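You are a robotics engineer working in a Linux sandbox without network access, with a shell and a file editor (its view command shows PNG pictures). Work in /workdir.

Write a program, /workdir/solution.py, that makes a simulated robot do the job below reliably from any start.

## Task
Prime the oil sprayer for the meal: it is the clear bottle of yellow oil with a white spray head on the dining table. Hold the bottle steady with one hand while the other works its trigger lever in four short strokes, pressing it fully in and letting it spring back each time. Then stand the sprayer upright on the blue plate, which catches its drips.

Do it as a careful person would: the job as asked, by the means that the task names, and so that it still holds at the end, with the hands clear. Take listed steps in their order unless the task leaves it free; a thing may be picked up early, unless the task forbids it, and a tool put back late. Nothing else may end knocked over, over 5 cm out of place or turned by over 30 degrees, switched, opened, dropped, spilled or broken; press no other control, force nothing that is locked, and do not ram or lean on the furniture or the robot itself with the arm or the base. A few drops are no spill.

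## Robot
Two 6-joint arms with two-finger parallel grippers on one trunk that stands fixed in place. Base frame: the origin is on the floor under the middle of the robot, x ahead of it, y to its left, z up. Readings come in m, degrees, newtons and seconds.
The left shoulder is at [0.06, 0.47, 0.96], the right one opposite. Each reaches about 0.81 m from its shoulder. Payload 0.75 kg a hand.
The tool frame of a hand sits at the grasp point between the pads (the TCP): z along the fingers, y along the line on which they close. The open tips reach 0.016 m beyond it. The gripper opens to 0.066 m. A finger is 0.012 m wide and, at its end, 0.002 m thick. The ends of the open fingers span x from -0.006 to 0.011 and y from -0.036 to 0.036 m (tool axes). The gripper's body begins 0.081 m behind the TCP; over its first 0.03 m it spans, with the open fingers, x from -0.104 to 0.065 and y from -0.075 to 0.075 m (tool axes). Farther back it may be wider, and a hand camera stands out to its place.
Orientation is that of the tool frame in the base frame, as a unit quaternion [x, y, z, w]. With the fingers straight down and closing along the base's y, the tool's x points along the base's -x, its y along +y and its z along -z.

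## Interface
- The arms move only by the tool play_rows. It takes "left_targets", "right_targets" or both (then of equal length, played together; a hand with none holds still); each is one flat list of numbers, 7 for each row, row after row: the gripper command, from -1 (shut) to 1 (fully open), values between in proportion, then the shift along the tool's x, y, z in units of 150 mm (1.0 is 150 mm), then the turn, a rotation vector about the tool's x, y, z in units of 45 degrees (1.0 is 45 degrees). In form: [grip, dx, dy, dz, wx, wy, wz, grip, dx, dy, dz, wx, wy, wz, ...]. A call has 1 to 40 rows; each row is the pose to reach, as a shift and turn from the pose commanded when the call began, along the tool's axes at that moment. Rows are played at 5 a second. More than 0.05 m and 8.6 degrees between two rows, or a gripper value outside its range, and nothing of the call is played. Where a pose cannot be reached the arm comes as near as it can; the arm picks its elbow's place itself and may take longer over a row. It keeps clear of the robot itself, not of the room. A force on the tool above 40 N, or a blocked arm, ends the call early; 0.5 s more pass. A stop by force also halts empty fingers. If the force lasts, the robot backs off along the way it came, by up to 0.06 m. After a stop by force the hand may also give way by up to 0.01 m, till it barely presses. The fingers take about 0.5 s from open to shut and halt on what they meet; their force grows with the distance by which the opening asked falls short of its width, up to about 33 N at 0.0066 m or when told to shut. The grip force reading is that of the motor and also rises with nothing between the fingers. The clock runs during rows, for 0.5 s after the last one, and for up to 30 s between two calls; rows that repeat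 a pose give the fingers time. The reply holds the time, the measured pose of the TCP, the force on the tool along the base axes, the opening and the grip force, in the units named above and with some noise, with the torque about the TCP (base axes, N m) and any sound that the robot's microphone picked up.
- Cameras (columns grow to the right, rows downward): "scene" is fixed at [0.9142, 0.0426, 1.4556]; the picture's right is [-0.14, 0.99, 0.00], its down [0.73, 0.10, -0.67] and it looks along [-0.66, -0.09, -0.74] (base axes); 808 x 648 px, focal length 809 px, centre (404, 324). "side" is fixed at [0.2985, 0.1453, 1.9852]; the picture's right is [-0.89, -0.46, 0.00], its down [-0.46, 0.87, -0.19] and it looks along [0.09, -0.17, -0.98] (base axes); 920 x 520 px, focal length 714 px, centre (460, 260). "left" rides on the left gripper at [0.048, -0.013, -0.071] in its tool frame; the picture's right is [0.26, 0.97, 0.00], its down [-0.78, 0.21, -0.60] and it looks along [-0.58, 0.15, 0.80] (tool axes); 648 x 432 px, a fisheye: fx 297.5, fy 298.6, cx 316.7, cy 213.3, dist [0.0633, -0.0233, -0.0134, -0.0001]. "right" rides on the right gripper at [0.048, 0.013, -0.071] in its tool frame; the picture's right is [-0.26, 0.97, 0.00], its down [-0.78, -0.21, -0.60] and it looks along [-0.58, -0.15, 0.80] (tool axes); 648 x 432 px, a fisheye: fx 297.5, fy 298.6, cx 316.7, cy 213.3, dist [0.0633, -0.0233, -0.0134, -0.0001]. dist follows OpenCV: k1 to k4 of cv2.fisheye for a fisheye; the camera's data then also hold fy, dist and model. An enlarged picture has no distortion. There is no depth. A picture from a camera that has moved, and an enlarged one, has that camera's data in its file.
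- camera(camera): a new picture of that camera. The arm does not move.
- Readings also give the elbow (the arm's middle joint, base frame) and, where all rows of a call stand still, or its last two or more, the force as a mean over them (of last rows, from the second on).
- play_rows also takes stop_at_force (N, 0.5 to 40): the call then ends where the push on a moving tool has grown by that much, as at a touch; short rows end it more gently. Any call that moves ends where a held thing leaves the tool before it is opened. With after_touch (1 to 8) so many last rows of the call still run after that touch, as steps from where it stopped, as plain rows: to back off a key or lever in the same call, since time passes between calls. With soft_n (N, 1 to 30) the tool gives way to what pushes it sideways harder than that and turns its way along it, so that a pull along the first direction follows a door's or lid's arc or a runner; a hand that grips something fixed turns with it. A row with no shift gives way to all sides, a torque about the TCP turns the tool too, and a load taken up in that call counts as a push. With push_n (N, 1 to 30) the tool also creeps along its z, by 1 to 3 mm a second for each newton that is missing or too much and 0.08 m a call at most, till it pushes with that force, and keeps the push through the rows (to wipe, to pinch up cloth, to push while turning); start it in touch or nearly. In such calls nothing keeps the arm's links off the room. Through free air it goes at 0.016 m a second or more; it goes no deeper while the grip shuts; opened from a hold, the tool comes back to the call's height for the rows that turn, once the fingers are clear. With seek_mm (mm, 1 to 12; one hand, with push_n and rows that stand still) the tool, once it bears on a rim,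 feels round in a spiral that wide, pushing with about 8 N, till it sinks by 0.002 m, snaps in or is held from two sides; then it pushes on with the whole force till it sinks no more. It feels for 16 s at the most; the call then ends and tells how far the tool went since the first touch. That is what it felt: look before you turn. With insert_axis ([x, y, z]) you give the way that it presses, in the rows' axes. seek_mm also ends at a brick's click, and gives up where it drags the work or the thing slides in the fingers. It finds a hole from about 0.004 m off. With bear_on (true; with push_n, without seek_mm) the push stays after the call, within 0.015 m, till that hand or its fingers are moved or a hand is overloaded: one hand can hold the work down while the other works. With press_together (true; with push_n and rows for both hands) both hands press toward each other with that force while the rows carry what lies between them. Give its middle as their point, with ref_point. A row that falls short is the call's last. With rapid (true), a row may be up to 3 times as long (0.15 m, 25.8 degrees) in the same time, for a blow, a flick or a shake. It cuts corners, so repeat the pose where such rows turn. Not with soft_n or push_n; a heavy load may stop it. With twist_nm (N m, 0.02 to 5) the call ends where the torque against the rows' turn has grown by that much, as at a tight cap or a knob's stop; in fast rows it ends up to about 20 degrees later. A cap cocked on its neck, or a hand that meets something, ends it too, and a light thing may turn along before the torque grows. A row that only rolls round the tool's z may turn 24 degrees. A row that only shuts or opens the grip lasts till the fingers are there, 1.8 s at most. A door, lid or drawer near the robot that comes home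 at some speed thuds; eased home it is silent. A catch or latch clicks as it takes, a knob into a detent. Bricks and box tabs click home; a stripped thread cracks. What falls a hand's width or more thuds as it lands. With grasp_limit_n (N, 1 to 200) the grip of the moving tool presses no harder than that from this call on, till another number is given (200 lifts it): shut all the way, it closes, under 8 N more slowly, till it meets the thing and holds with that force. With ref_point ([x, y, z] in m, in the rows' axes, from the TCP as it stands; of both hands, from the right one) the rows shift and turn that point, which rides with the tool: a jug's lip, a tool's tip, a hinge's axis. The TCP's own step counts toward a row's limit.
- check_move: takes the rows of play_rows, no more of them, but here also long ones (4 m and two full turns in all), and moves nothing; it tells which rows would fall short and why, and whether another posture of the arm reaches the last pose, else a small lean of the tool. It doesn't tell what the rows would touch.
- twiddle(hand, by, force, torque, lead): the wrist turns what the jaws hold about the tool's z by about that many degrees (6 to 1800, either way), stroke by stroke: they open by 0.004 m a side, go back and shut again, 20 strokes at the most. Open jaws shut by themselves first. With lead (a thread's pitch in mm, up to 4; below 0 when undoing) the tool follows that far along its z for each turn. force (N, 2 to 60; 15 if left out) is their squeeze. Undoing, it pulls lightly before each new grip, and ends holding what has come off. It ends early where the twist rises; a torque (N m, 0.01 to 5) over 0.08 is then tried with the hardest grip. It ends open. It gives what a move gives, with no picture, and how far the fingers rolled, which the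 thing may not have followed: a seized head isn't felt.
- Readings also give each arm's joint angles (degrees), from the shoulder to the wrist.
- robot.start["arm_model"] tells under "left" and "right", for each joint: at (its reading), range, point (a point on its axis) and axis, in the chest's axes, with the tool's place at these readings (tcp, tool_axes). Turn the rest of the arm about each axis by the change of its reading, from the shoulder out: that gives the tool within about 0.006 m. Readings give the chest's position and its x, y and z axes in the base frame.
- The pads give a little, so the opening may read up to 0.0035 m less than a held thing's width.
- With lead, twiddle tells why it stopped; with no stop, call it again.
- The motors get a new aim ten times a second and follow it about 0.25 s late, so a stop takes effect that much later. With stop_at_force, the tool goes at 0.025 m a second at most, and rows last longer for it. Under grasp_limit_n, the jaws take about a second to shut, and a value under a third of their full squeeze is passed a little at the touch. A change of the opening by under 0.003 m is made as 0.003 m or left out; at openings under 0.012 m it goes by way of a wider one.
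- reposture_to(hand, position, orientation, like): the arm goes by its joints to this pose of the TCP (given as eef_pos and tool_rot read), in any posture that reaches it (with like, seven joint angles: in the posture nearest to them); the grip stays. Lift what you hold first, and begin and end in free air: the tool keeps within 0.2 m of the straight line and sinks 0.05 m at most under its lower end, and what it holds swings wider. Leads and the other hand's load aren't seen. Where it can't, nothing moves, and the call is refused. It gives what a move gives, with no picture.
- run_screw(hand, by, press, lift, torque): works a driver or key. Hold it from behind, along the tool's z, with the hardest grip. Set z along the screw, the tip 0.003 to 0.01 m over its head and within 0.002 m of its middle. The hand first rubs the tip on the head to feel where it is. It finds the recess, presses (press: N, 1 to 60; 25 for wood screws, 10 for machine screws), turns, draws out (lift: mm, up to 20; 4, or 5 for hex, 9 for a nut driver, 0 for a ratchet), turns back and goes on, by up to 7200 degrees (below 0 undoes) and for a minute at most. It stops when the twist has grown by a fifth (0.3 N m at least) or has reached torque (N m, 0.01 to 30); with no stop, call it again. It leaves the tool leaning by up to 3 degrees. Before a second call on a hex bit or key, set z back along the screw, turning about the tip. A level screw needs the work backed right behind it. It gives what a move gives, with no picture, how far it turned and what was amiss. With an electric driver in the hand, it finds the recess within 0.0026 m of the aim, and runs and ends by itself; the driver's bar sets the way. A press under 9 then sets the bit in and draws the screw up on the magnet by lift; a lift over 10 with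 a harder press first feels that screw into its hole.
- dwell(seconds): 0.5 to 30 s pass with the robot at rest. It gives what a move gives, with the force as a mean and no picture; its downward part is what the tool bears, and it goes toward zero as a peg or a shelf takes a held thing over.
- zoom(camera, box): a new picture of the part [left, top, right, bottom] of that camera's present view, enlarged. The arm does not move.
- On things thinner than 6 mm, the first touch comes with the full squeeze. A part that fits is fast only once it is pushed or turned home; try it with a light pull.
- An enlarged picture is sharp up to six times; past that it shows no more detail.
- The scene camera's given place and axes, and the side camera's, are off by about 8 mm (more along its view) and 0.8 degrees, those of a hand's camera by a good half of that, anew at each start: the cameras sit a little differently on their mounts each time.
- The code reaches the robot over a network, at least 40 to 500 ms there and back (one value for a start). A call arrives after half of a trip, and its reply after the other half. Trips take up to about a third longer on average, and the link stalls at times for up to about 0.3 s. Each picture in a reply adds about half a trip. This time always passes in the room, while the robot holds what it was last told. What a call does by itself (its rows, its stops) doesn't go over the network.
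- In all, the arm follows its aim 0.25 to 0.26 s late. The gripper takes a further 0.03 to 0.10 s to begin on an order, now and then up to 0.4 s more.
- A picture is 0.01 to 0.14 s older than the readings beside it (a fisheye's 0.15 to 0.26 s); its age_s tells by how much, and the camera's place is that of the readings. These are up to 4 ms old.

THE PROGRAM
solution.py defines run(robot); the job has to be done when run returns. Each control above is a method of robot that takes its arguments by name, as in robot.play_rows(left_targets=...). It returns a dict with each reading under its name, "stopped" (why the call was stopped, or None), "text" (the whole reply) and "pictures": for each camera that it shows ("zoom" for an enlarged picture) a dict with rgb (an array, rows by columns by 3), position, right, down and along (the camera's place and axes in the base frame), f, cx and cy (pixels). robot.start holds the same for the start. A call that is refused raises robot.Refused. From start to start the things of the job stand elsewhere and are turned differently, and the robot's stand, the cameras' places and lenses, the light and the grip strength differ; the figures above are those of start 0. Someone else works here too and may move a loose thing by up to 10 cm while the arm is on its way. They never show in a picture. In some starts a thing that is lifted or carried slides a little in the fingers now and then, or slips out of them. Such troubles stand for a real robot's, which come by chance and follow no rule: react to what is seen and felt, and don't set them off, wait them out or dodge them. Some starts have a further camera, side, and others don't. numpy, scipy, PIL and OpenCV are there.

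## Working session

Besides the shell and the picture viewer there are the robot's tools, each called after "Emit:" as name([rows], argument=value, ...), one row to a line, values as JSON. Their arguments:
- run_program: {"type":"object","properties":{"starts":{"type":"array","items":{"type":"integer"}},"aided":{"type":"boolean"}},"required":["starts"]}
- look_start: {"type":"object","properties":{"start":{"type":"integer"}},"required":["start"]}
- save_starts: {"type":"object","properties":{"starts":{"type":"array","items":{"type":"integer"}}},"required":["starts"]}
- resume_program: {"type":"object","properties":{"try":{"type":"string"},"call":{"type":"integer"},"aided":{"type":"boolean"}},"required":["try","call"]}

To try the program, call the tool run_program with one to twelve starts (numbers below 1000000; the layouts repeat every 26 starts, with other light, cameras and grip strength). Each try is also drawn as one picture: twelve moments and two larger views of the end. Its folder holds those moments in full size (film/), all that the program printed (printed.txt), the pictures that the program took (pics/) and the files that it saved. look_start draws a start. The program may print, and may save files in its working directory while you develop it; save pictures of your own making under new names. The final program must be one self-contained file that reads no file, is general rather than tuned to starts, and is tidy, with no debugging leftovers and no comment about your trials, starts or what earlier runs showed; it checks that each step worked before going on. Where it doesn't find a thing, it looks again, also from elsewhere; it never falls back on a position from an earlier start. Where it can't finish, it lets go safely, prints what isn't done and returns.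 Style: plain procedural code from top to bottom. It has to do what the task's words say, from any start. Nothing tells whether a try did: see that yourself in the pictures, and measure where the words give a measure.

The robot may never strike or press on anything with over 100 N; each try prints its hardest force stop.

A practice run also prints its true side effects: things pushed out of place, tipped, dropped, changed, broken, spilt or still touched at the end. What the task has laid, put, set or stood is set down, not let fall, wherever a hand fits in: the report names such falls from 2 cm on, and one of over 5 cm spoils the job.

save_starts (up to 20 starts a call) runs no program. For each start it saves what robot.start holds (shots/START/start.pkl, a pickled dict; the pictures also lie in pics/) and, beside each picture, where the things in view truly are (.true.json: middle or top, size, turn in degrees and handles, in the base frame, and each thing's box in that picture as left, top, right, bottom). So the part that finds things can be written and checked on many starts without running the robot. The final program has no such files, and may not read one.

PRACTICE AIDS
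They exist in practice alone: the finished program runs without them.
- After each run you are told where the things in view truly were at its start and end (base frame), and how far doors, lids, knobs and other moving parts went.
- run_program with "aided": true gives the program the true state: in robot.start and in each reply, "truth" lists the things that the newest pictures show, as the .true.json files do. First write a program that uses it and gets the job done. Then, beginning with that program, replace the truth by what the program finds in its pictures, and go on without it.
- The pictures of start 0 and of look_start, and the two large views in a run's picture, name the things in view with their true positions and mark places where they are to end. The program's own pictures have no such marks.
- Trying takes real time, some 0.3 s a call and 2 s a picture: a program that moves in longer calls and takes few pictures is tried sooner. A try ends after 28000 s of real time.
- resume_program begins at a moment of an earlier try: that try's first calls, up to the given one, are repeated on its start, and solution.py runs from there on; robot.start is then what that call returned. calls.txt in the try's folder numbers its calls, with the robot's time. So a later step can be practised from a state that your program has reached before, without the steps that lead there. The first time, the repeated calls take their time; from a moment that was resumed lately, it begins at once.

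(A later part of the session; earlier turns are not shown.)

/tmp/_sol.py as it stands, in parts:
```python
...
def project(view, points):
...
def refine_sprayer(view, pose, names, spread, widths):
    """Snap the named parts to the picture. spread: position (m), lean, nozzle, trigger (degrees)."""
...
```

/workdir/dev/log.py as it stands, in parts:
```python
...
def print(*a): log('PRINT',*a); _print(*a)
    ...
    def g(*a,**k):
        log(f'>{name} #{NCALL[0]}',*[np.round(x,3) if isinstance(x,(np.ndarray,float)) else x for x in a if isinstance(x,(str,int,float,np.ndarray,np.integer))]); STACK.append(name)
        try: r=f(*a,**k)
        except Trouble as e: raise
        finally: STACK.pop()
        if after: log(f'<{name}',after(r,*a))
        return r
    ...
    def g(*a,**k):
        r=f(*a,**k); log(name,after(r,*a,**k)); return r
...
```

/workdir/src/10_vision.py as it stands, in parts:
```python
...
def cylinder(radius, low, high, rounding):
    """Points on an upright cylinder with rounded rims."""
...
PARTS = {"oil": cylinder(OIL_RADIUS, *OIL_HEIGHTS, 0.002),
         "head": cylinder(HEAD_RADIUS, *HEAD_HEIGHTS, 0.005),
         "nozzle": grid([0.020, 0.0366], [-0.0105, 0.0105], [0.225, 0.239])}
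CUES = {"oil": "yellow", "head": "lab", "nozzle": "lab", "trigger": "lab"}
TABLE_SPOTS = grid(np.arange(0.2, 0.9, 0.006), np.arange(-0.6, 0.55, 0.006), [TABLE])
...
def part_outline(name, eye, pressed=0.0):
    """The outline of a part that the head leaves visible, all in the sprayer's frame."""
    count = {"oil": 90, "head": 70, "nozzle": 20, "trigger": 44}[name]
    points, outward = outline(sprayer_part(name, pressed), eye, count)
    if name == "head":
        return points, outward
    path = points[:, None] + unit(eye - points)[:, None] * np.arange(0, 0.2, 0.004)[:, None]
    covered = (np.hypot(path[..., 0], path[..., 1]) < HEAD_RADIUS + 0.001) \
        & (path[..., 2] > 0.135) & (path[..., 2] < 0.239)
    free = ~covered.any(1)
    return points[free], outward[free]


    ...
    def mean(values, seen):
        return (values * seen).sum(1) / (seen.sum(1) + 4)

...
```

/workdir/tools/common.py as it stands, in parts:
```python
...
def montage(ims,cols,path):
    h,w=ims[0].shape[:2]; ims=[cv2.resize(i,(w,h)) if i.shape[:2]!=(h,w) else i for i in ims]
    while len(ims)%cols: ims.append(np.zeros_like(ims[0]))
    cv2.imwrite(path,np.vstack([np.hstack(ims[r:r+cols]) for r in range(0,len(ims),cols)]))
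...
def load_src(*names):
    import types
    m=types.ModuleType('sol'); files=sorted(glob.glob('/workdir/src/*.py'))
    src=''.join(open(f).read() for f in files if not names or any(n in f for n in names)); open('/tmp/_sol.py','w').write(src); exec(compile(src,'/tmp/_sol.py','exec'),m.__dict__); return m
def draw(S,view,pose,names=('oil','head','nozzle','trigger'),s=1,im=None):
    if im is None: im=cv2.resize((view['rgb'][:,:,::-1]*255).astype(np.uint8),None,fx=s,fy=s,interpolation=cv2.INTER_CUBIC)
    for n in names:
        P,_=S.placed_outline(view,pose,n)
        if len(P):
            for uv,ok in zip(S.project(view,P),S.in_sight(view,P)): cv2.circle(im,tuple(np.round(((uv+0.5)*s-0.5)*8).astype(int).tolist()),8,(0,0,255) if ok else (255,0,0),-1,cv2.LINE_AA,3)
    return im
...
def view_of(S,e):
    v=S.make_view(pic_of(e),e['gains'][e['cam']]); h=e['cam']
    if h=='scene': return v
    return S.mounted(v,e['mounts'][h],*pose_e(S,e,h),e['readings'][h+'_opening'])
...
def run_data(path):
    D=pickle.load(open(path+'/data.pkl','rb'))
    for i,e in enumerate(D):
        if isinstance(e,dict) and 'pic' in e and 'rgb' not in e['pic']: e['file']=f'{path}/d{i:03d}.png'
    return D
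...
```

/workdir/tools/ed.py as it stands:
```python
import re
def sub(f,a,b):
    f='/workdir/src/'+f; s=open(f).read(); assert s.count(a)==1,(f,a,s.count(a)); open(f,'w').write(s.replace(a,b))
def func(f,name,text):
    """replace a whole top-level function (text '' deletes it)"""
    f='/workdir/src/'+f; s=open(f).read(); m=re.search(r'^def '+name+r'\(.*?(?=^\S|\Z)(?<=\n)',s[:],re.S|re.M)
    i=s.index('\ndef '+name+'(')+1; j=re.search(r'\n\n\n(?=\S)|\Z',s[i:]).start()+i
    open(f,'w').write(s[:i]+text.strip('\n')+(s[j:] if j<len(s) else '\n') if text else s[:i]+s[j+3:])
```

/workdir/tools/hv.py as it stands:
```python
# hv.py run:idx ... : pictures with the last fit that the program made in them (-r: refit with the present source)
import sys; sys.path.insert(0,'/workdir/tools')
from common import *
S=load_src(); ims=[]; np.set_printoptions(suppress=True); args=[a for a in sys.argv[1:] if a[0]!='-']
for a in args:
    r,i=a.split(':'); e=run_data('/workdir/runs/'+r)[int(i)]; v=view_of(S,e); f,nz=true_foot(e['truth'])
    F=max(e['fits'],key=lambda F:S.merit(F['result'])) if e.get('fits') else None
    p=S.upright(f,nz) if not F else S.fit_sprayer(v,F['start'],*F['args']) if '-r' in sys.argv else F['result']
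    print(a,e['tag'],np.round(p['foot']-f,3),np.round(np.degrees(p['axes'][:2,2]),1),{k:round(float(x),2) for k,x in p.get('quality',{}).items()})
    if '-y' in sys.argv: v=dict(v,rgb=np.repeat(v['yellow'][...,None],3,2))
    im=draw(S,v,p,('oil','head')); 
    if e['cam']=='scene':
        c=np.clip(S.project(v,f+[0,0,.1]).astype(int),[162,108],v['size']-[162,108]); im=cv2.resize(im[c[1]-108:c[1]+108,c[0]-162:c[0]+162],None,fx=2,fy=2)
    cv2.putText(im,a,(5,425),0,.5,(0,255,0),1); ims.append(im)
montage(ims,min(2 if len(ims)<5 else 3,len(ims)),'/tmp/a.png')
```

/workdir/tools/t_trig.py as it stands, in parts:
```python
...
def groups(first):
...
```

View /tmp/a.png

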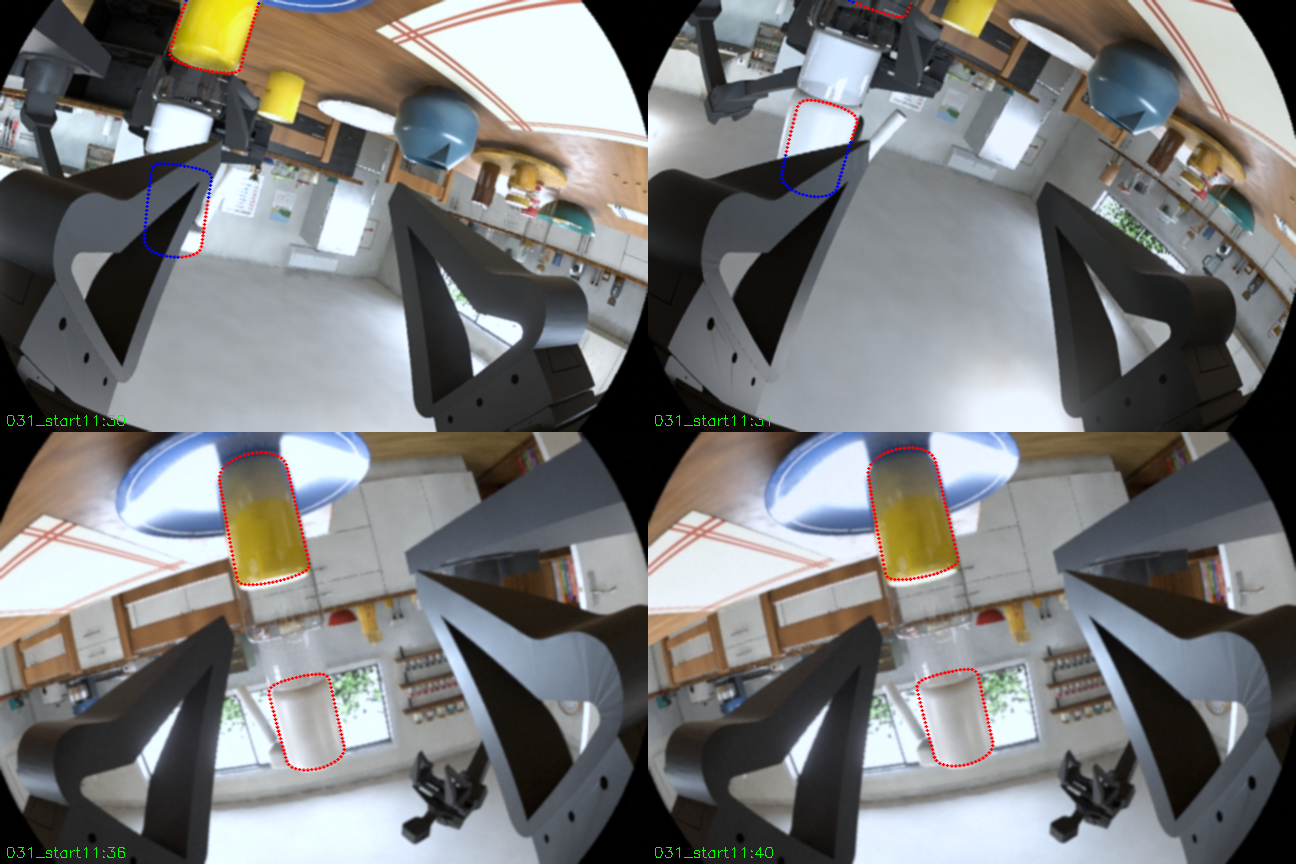

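```bash
cd /workdir; for r in 2 22 21; do echo == $r; grep -A14 ">approach_trigger" runs/031_start$r/log.txt | grep "approach\|fit" | cut -c1-150; done
```

```text
== 2
  >approach_trigger #54 left -87.528
    fit [25] foot [0.5131 0.0369 0.7895] lean [-0.2 -4.9] nz 4.6 q [0.72, 0.51, 1.39]
    fit [26] foot [0.5097 0.009  0.8075] lean [-1.8 -5.1] nz 4.6 q [0.0, 0.48, 0.41]
  fit [27] foot [0.4974 0.0317 0.7923] lean [-0.5  0.1] nz 4.8 q [0.68, 0.69, 1.32]
  >approach_trigger #143 right -91.76
    fit [60] foot [0.4927 0.0496 0.7806] lean [0.5 0.4] nz -176.8 q [0.75, 0.6, 1.42]
    fit [61] foot [0.4907 0.0496 0.7852] lean [0.9 1. ] nz -176.8 q [0.79, 0.58, 1.16]
    fit [62] foot [0.4969 0.0667 0.7822] lean [ 6.4 -3.7] nz -176.6 q [0.69, 0.47, 1.0]
  <approach_trigger [0.4219 0.053  0.9648]
== 22
  >approach_trigger #73 right -92.4
    fit [34] foot [0.5273 0.082  0.7959] lean [-0.6 -5.2] nz -174.7 q [0.82, 0.74, 1.56]
    fit [35] foot [0.523  0.078  0.7934] lean [ 0.6 -0.9] nz -174.7 q [0.81, 0.57, 1.13]
    fit [36] foot [0.5289 0.1036 0.7871] lean [-0.1 -1.6] nz -174.6 q [0.78, 0.46, 1.01]
  <approach_trigger [0.4506 0.0758 0.9734]
  >approach_trigger #153 right -97.86
    fit [66] foot [0.5311 0.0866 0.7972] lean [-1.2 -5.7] nz -179.8 q [0.72, 0.66, 1.61]
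    fit [67] foot [0.5249 0.0771 0.7962] lean [ 0.4 -1.2] nz -179.7 q [0.74, 0.64, 1.14]
    fit [68] foot [0.5371 0.1167 0.7859] lean [-1.5 -4.2] nz -179.8 q [0.79, 0.57, 1.07]
  <approach_trigger [0.4521 0.0815 0.9744]
== 21
  >approach_trigger #82 left 93.255
    fit [42] foot [ 0.5013 -0.0362  0.8049] lean [-4.   4.5] nz -180.0 q [0.57, 0.73, 1.53]
    fit [43] foot [ 0.5111 -0.0308  0.8088] lean [-5.3  3.4] nz -180.0 q [0.42, 0.61, 1.19]
    fit [44] foot [ 0.5081 -0.0376  0.8074] lean [-0.1  8.7] nz -180.0 q [0.55, 0.38, 0.89]
  <approach_trigger [ 0.4226 -0.0261  0.9838]
```

```bash
cd /workdir; python3 tools/hv.py 031_start2:{25,26} 031_start21:42 031_start21:{43,44} 031_start22:34 031_start22:{35,36} 031_start15:33 >/dev/null
```

```text
(no output)
```

View /tmp/a.png

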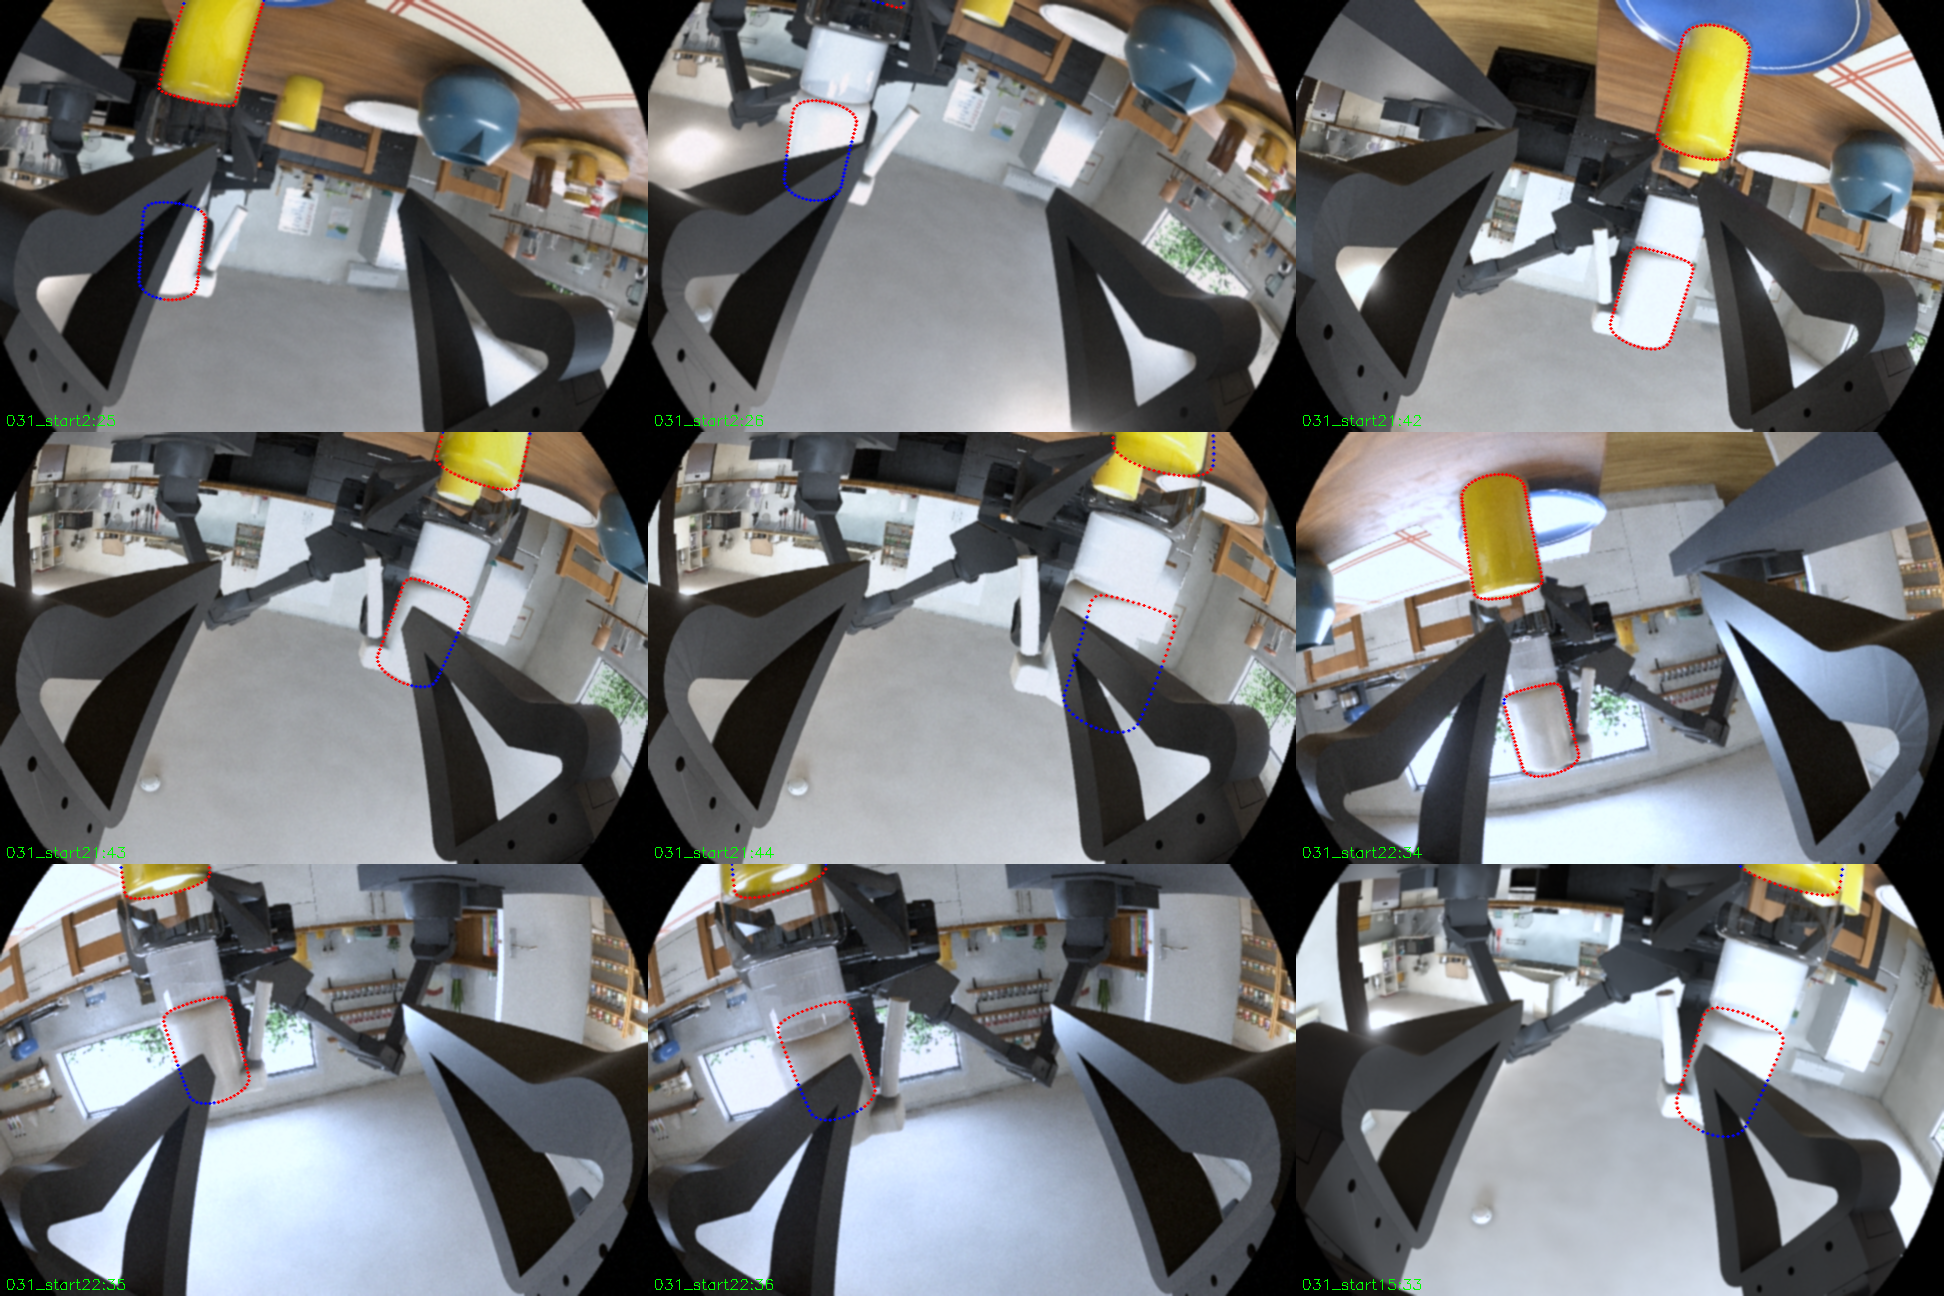

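```bash
cd /workdir; grep -v "search_" runs/031_start15/log.txt | cut -c1-230 | grep -B22 -A32 "has not sprung"; python3 tools/tv.py 031_start22:{43,45,46,49,70,72}; cat tools/tv.py
```

```text
    travel l [0.526 0.018 1.15 ] F[-16   8  -4] o0.0656 err [ 1.1 -0.2  1.8] q[29.6, 38.4, 0.0, 41.9, -114.6, -63.7, 80.0] t465.9
    travel l [0.491 0.04  0.937] F[ 3 -2  5] o0.0656 err [ 2.6  1.4 -1. ] q[29.4, 43.1, 0.0, 66.7, -114.9, -64.4, 80.9] t467.4
    fit [80] foot [ 0.548  -0.0934  0.7821] lean [-0.7 -5.6] nz 179.4 q [0.77, 0.55, 1.47]
    drive l [0.485 0.001 0.961] F[ 9 -5  0] o0.0656 err [-1.9 -1.7  0.7] [ 0.  -0.4 -0. ] t472.5 [true (0.535,-0.103,0.791) nz 173 tilt 0 trig -0.0]
    fit [81] foot [ 0.547  -0.0919  0.7799] lean [ 0.4 -9.1] nz 179.5 q [0.65, 0.45, 1.24]
    drive l [ 0.482 -0.043  0.956] F[12 -7 -1] o0.0656 err [-3.1 -0.9 -0.7] [ 0.   0.6 -0.4] t475.9 [true (0.535,-0.103,0.792) nz 173 tilt 0 trig -0.0]
    fit [82] foot [ 0.5505 -0.0969  0.7814] lean [ 0.1 -8.6] nz 179.5 q [0.88, 0.3, 1.07]
    drive l [ 0.486 -0.045  0.959] F[-16  10   0] o0.0656 err [-0.3 -0.   1.4] [ 0.  -0.1 -0.1] t479.0 [true (0.535,-0.103,0.792) nz 174 tilt 0 trig -0.0]
    set_grip l [ 0.486 -0.045  0.959] F[-4  4  0] o0.0 [true (0.535,-0.103,0.792) nz 174 tilt 0 trig -0.0]
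  <approach_trigger [ 0.4756 -0.1243  0.9576]
  trigger_angle 1.0 grip point in tool [-0.8  0.2 -1.5] axis [-55.3   0.8 -14.9] nozzle 96.7 [true (0.535,-0.103,0.792) nz 174 tilt 0 trig -0.0] [83] push 22.9 F [5.0, 5.0] o0.0568 
  drive l [ 0.472 -0.125  0.964] F[ 1 -1  3] o0.0 err [-3.4 -0.2  6.8] [-0.6 -0.5 -0.3] t485.1 [true (0.536,-0.107,0.788) nz 173 tilt 9 trig -0.0]
  REACH left hand out of reach, approached as far as the arm can: row 2 (row 2: joint 2 at its end (1 is at the shoulder); short by 0.005 m and 0.0 degrees)
  drive l [ 0.472 -0.125  0.964] F[-8  6  6] o0.0 err [-3.4 -0.2  6.3] [-0.8 -0.7 -0.3] t486.4 [true (0.536,-0.107,0.788) nz 173 tilt 9 trig -0.0]
  drive l [ 0.473 -0.124  0.953] F[-8  7  1] o0.0 err [-2.4  0.3 -4.9] [0.6 0.3 0.3] t488.4 [true (0.536,-0.108,0.787) nz 173 tilt 11 trig -0.0]
  drive l [ 0.474 -0.124  0.955] F[-7  5 -2] o0.0 err [-2.   0.4 -2.5] [0.4 0.1 0. ] t490.5 [true (0.536,-0.108,0.788) nz 173 tilt 11 trig -0.0]
  drive l [ 0.475 -0.125  0.966] F[-7  5 -3] o0.0 err [-0.4 -0.3  8.7] [-0.3 -0.2  0.1] t492.5 [true (0.536,-0.108,0.788) nz 173 tilt 11 trig -0.0]
  >stroke #234 left 1.0
    trigger_angle 20.0 grip point in tool [-1.6 -1.  -5.4] axis [-52.3  -5.8 -22.7] nozzle 98.6 [true (0.539,-0.111,0.789) nz 174 tilt 12 trig 20.0] [84] push 22.9 F [16.0, 29.0] o0.0585 
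    trigger_angle 19.75 grip point in tool [-2.2 -1.2 -5.9] axis [-52.2  -8.  -22.1] nozzle 99.5 [true (0.539,-0.112,0.788) nz 175 tilt 13 trig 20.0] [85] push 24.9 F [16.0, 26.0] o0.0598 
    REACH left hand out of reach, approached as far as the arm can: row 1 (row 1: joint 2 at its end (1 is at the shoulder); short by 0.008 m and 2.0 degrees)
  trigger_angle 19.75 grip point in tool [-2.6 -1.2 -5.9] axis [-52.2  -8.  -22.3] nozzle 99.2 [true (0.537,-0.110,0.788) nz 176 tilt 13 trig 20.0] [86] push 24.9 F [16.0, 16.0] o0.0597 
PRINT Starting again: the trigger has not sprung back
>withdraw #240 left
  drive l [ 0.507 -0.041  0.969] F[ -2 -18  -6] o0.0 err [ 1.2  0.6 -3.1] [ 1.2 -0.2 -0.1] t504.3 [true (0.533,-0.091,0.801) nz 155 tilt 38 trig 3.8]
  STOPPED reposture_to stopped (left hand): the force on the tool passed its limit at 40 N (the readings are from after the stop); the commanded pose is now the measured one | t: 505.8
left_eef_pos: [0.5288, -0.0483, 1.0764]
left_tool_rot: [0.57, 0.409, -0.416, 0.578]
left_force: [4.8, -4.5, 2.7]
left_wrist_torque: [-0.06, 0.06, 0.43]
left_opening: 0.0
left_gripper_force: 0.0
left_joint angles: [34.2, 50.4, 0.0, 45.6, -85.0, -56.3, 63.6]
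left_elbow: [0.2831, 0.319, 1.1049
PRINT Starting again: the left arm was stopped on its way: stopped (left hand): the force on the tool passed its limit at 40 N (the readings are from after the stop); the commanded pose is now the measured one
>withdraw #242 left
  drive l [0.534 0.042 1.042] F[-10   4  -2] o0.0 err [  4.7   0.2 -34.6] [2.1 3.3 0.1] t509.2 [true (0.521,-0.089,0.787) nz 164 tilt 20 trig -0.0]
  travel l [0.517 0.048 1.29 ] F[ 1  0 -6] o0.0 err [ 2.2 -1.1 -3.4] q[26.0, 39.3, 0.0, 33.7, -82.0, -65.2, 53.5] t510.9
  set_grip l [0.517 0.047 1.289] F[-10   5  -7] o0.0658 [true (0.521,-0.089,0.787) nz 164 tilt 20 trig -0.0]
>straighten #245
  fit [87] foot [ 0.511  -0.0649  0.8041] lean [-0.8 -5.8] nz -178.2 q [0.22, 0.28, 0.71]
>set_down #246
  drive r [ 0.504 -0.079  0.88 ] F[ 7  4 -4] o0.0566 err [-0.7 -1.  -5. ] [-0.1  0.4 -0.2] t516.9 [true (0.521,-0.090,0.771) nz 164 tilt 21 trig -0.0]
  drive r [ 0.502 -0.079  0.868] F[ 3  1 -2] o0.0566 err [-3.2 -0.7 -6.8] [-0.3  0.8 -0. ] t518.9 [true (0.519,-0.089,0.759) nz 164 tilt 21 trig -0.0]
  drive r [ 0.501 -0.08   0.858] F[-6 -3 -2] o0.0566 err [-4.  -1.4 -6.7] [-0.6  1.   0.1] t521.1 [true (0.518,-0.090,0.749) nz 164 tilt 22 trig -0.0]
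  drive r [ 0.503 -0.076  0.857] F[3 4 1] o0.0566 err [-1.5  2.   2.7] [ 0.6  0.2 -0.1] t523.4 [true (0.520,-0.087,0.750) nz 163 tilt 23 trig -0.0]
  drive r [ 0.504 -0.074  0.857] F[2 2 7] o0.0564 err [-0.4  4.  12.1] [1.3 0.8 0. ] t526.0 [true (0.521,-0.084,0.750) nz 163 tilt 24 trig -0.0]
  drive r [ 0.503 -0.069  0.855] F[-4  4 11] o0.0564 err [-2.2  9.5 20.7] [ 1.8 -0.3  0.6] t529.3 [true (0.519,-0.078,0.749) nz 162 tilt 27 trig -0.0]
  travel r [ 0.502 -0.068  0.855] F[-9 -3  0] o0.0564 err [-0.4  0.3  0.1] q[26.1, 47.8, 0.0, 86.9, -79.0, -58.1, 44.7] t530.4
  set_grip r [ 0.502 -0.068  0.856] F[-8 -4  2] o0.066 [true (0.528,0.007,0.741) nz 168 tilt 99 trig -0.0]
>withdraw #254 right
  drive r [ 0.496 -0.159  0.852] F[ 2  1 -4] o0.066 err [ 0.4 -0.5 -3.6] [-0.1  0.3 -0.3] t535.7 [true (0.529,0.006,0.743) nz 167 tilt 99 trig -0.0]
  travel r [ 0.511 -0.153  1.058] F[ 4  0 -7] o0.066 err [1.2 0.8 1. ] q[15.9, 22.8, 0.0, 94.1, -84.0, -65.8, 38.9] t537.3
>survey #256
  travel r [ 0.299 -0.284  1.19 ] F[ 4  2 -4] o0.066 err [-1.9 -2.3  8.8] q[40.1, -19.1, 0.0, 86.6, -3.3, 92.6, 10.2] t541.4
# tv.py run:idx ... : holder pictures with the trigger's outline at its true angle
import sys; sys.path.insert(0,'/workdir/tools')
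from common import *
S=load_src(); ims=[]; np.set_printoptions(suppress=True)
for a in sys.argv[1:]:
    r,i=a.split(':'); e=run_data('/workdir/runs/'+r)[int(i)]; v=view_of(S,e)
    p=e['fits'][-1]['result']; p=S.refine_sprayer(v,p,["oil","head","nozzle"],(0.002,1,3,0.01),[4,3,2]); p['pressed']=e['truth']['oil sprayer trigger']['now']
    im=draw(S,v,p); cv2.putText(im,f"{a} {p['pressed']}",(5,20),0,.5,(0,255,0),1); ims.append(im)
montage(ims,min(2 if len(ims)<5 else 3,len(ims)),'/tmp/a.png')
```

View /tmp/a.png

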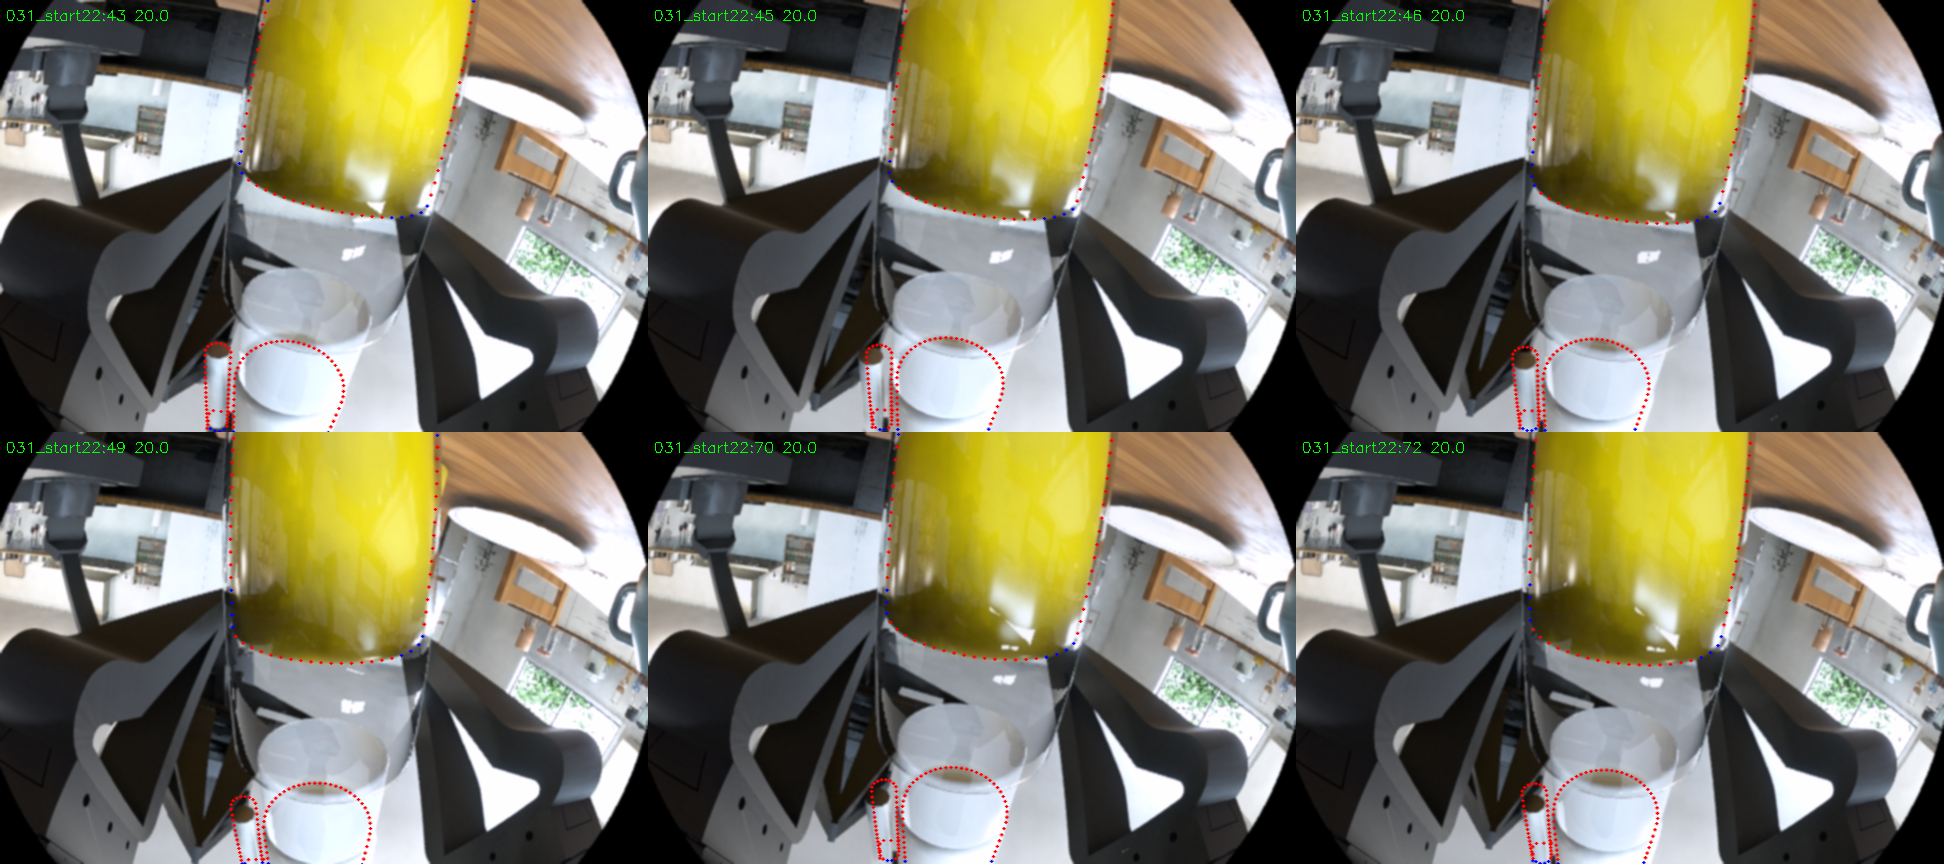

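```bash
cd /workdir; cat tools/t_trig.py; cat > tools/tz.py <<'E'
# tz.py run:idx ... : zoomed holder pictures, plain and with outlines (trigger at its true angle)
import sys; sys.path.insert(0,'/workdir/tools')
from common import *
S=load_src(); ims=[]; np.set_printoptions(suppress=True)
for a in sys.argv[1:]:
    r,i=a.split(':'); e=run_data('/workdir/runs/'+r)[int(i)]; v=view_of(S,e)
    p=e['fits'][-1]['result']; p=S.refine_sprayer(v,p,["oil","head","nozzle"],(0.002,1,3,0.01),[4,3,2]); p['pressed']=e['truth']['oil sprayer trigger']['now']
    c=S.project(v,p['foot']+.17*p['axes'][:,2]+.012*p['axes'][:,0]); x=int(np.clip(c[0]-110,0,428))*3
    for names in ((),('oil','head','nozzle','trigger')):
        im=draw(S,v,p,names,s=3)[232*3:,x:x+660].copy(); cv2.putText(im,f"{a} {p['pressed']}",(5,20),0,.5,(0,255,0),1); ims.append(im)
montage(ims[::2]+ims[1::2],len(ims)//2,'/tmp/a.png')
E
python3 tools/tz.py 031_start22:{43,45,70}
```

```text
# benchmark of the trigger reading on logged holder pictures
import sys; sys.path.insert(0,'/workdir/tools')
from common import *
from multiprocessing import Pool
from types import SimpleNamespace
S=load_src(); np.set_printoptions(suppress=True,linewidth=220,precision=1)
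def groups(first):
    G=[]
    for r in sorted(glob.glob('/workdir/runs/0*/data.pkl')):
        n=r.split('/')[-2]
        if int(n[:3])<first: continue
        D=run_data(r[:-9]); g=[]
        for i,e in enumerate(D+[{'tag':'','cam':1,'holder':2}]):
            if not isinstance(e,dict): break
            if e['tag'] in('prime','prime/stroke') and e['cam']==e['holder'] and 'oil sprayer trigger' in e['truth']: g.append((i,e))
            elif g: G.append((n,g)); g=[]
    return G
def run_group(a):
    n,g=a; job=SimpleNamespace(held=g[0][1]['held'],holder=g[0][1]['holder'],mounts=g[0][1]['mounts'],gains=g[0][1]['gains']); out=[]
    for i,e in g:
        job.readings=e['readings']; v=view_of(S,e); S.look=lambda job,c:v
        try: a=S.trigger_angle(job)
        except S.Trouble: a=np.nan
        out.append((i,e['truth']['oil sprayer trigger']['now'],a,dict(job.held)))
    return n,out
if __name__=='__main__':
    with Pool(2) as p: R=p.map(run_group,groups(int(sys.argv[1]) if len(sys.argv)>1 else 20))
    pickle.dump(R,open('/tmp/trig.pkl','wb'))
    for n,o in R: print(f'{n}:{o[0][0]}',' '.join(f'{t:.0f}({a-t:+.1f})' for i,t,a,h in o).replace('-0(','0('))
    A=np.array([(t,a) for n,o in R for i,t,a,h in o])
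    for name,m in(('rest',A[:,0]<1),('mid',(A[:,0]>1)&(A[:,0]<16)),('full',A[:,0]>=16)):
        d=A[m,1]-A[m,0]; print(name,m.sum(),'mean %.2f sd %.2f'%(np.nanmean(d),np.nanstd(d)),np.round(np.nanpercentile(d,[0,5,50,95,100]),2))
```

View /tmp/a.png

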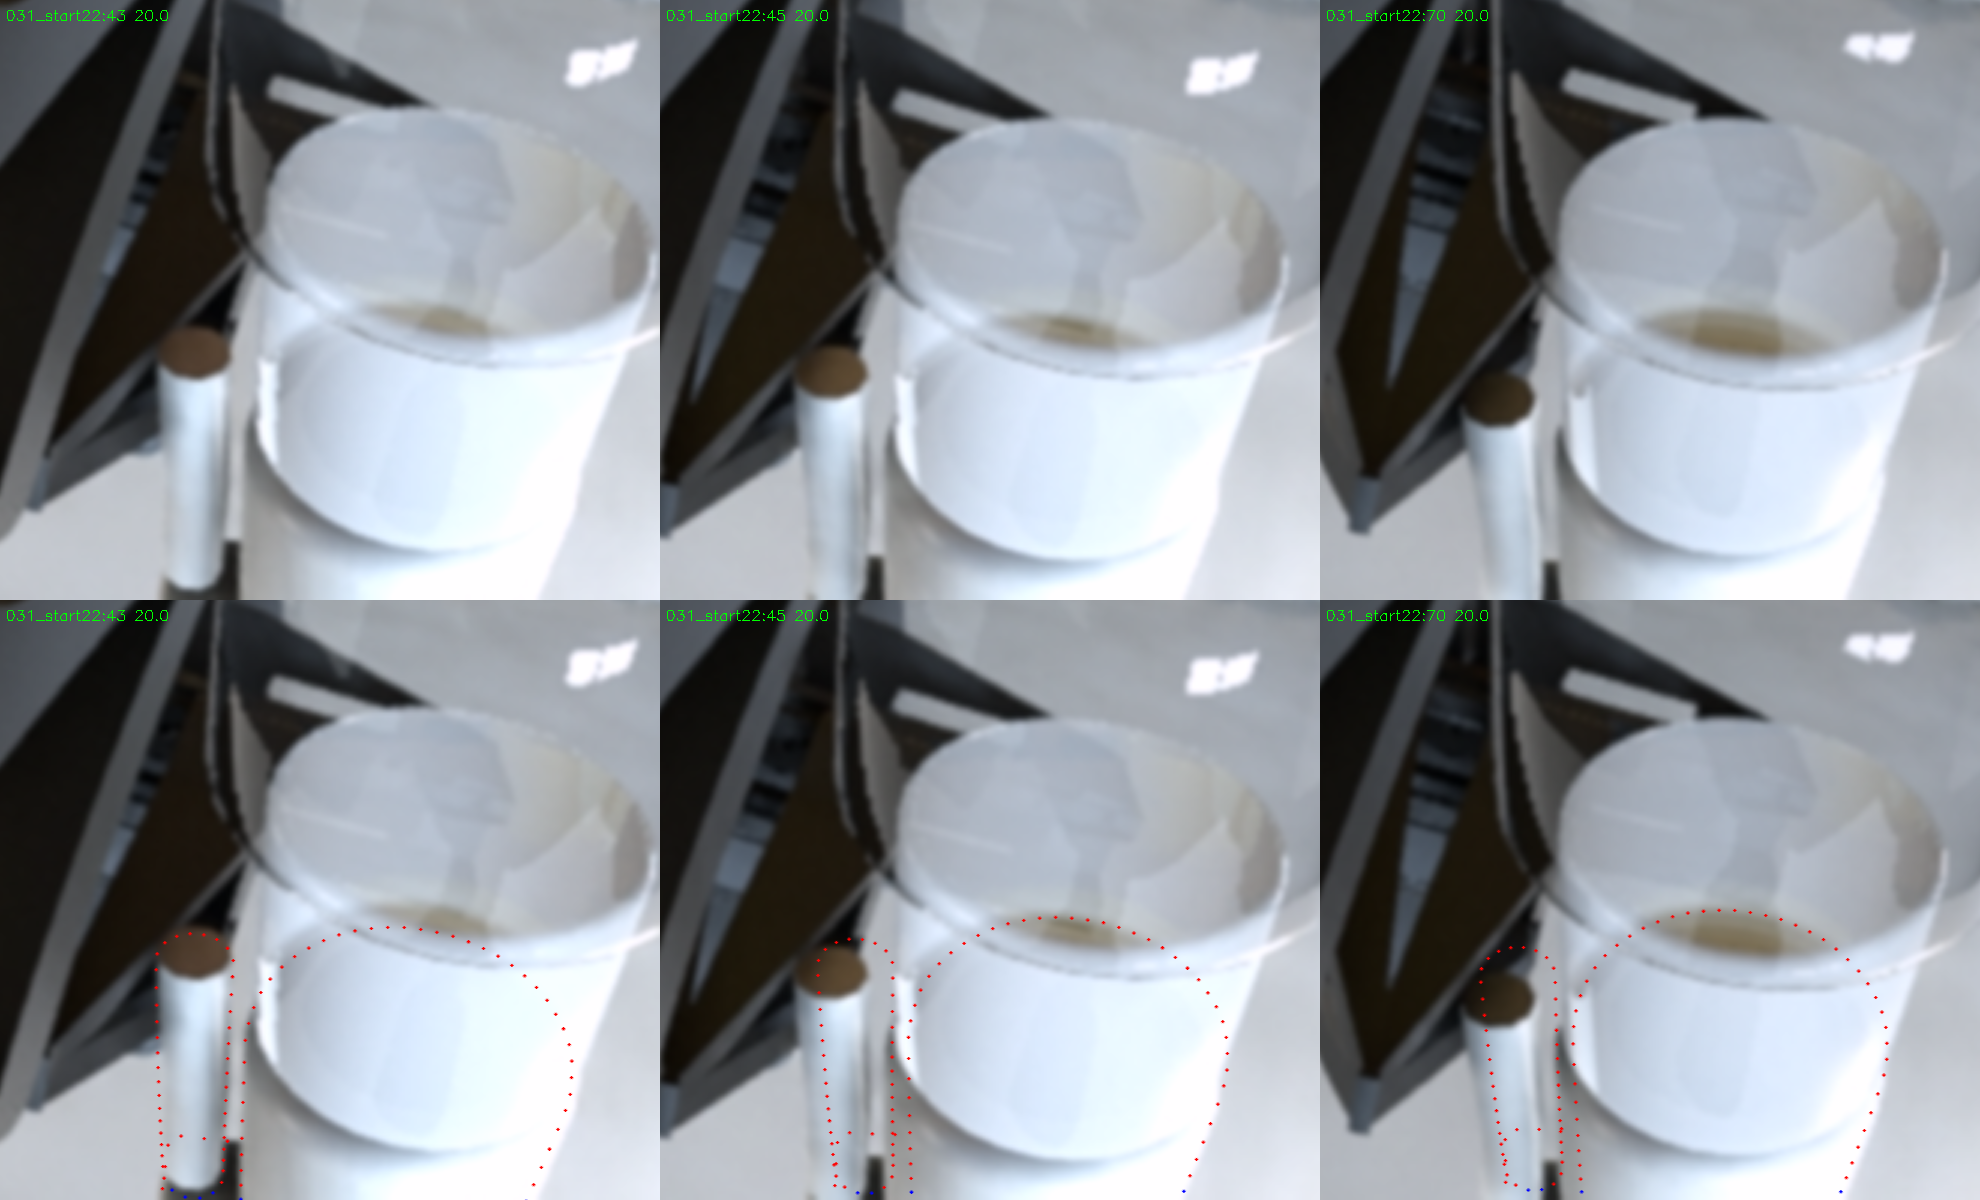

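```bash
cd /workdir; export OMP_NUM_THREADS=1 OPENBLAS_NUM_THREADS=1; python3 - <<'E'
import sys; sys.path.insert(0,'tools')
from ed import *
sub('10_vision.py','''         "head": cylinder(''','''         "collar": cylinder(0.0225, 0.132, 0.17, 0.0),
         "head": cylinder(''')
sub('10_vision.py','CUES = {"oil": "yellow", ','CUES = {"oil": "yellow", "collar": "lab", ')
sub('10_vision.py','{"oil": 90, "head": 70,','{"oil": 90, "collar": 70, "head": 70,')
sub('10_vision.py','if name == "head":','if name in ("collar", "head"):')
E
cat > tools/t_collar.py <<'E'
import sys; sys.path.insert(0,'/workdir/tools')
from t_trig import *
G=groups(25); E=[(n,i,e) for n,g in G for i,e in g[:2] if e.get('fits')]
print(len(E)); V=[(view_of(S,e),e['fits'][-1]['result']) for n,i,e in E[::2]]
def sc(a):
    S.PARTS['collar']=S.cylinder(*a,0.0); q=[]
    for v,p in V:
        r=S.refine_sprayer(v,p,['oil','collar'],(.004,3,1,.01),[6,4,3,2])['quality']; q.append([r['oil'],r['collar']])
    return a,np.mean(q,0)
with Pool(2) as p:
    for a,q in sorted(p.map(sc,[(r,lo,hi) for r in(.0215,.0225,.0235) for lo in(.128,.13,.132,.134,.136) for hi in(.166,.168,.170,.172,.174)]),key=lambda x:-x[1].sum())[:12]: print(a,q.round(3).tolist())
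E
python3 tools/t_collar.py
```

```text
46
(0.0225, 0.136, 0.17) [0.67, 0.638]
(0.0225, 0.136, 0.172) [0.657, 0.632]
(0.0215, 0.134, 0.168) [0.628, 0.6]
(0.0215, 0.134, 0.17) [0.648, 0.564]
(0.0215, 0.136, 0.174) [0.679, 0.501]
(0.0225, 0.136, 0.174) [0.672, 0.5]
(0.0215, 0.136, 0.172) [0.667, 0.504]
(0.0225, 0.134, 0.168) [0.612, 0.557]
(0.0225, 0.136, 0.168) [0.662, 0.504]
(0.0225, 0.134, 0.172) [0.672, 0.471]
(0.0225, 0.13, 0.172) [0.684, 0.457]
(0.0225, 0.132, 0.172) [0.679, 0.461]
```

```bash
cd /workdir; export OMP_NUM_THREADS=1 OPENBLAS_NUM_THREADS=1; sed -i 's/for r in(.0215,.0225,.0235) for lo in(.128,.13,.132,.134,.136) for hi in(.166,.168,.170,.172,.174)/for r in(.0218,.022,.0223,.0226) for lo in(.135,.1355,.136,.137,.138) for hi in(.169,.170,.171,.172)/' tools/t_collar.py; python3 tools/t_collar.py; time python3 tools/t_trig.py 25 | tail -3
```

```text
46
(0.0226, 0.137, 0.172) [0.682, 0.65]
(0.0226, 0.136, 0.17) [0.681, 0.642]
(0.0223, 0.136, 0.171) [0.672, 0.65]
(0.0223, 0.1355, 0.171) [0.67, 0.65]
(0.0223, 0.1355, 0.17) [0.668, 0.647]
(0.0226, 0.136, 0.171) [0.669, 0.644]
(0.0223, 0.136, 0.17) [0.674, 0.633]
(0.0223, 0.136, 0.172) [0.676, 0.631]
(0.022, 0.135, 0.17) [0.662, 0.643]
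(0.0223, 0.135, 0.169) [0.661, 0.642]
(0.022, 0.135, 0.169) [0.655, 0.643]
(0.022, 0.1355, 0.17) [0.67, 0.628]
rest 85 mean 0.62 sd 2.45 [-4.  -4.   1.   4.   7.8]
mid 33 mean 0.11 sd 1.15 [-2.4 -1.9  0.2  1.5  1.8]
full 101 mean 0.00 sd 0.98 [-4.5 -1.6  0.2  1.   1.8]
real	1m25.844s
user	2m39.105s
sys	0m5.859s
```

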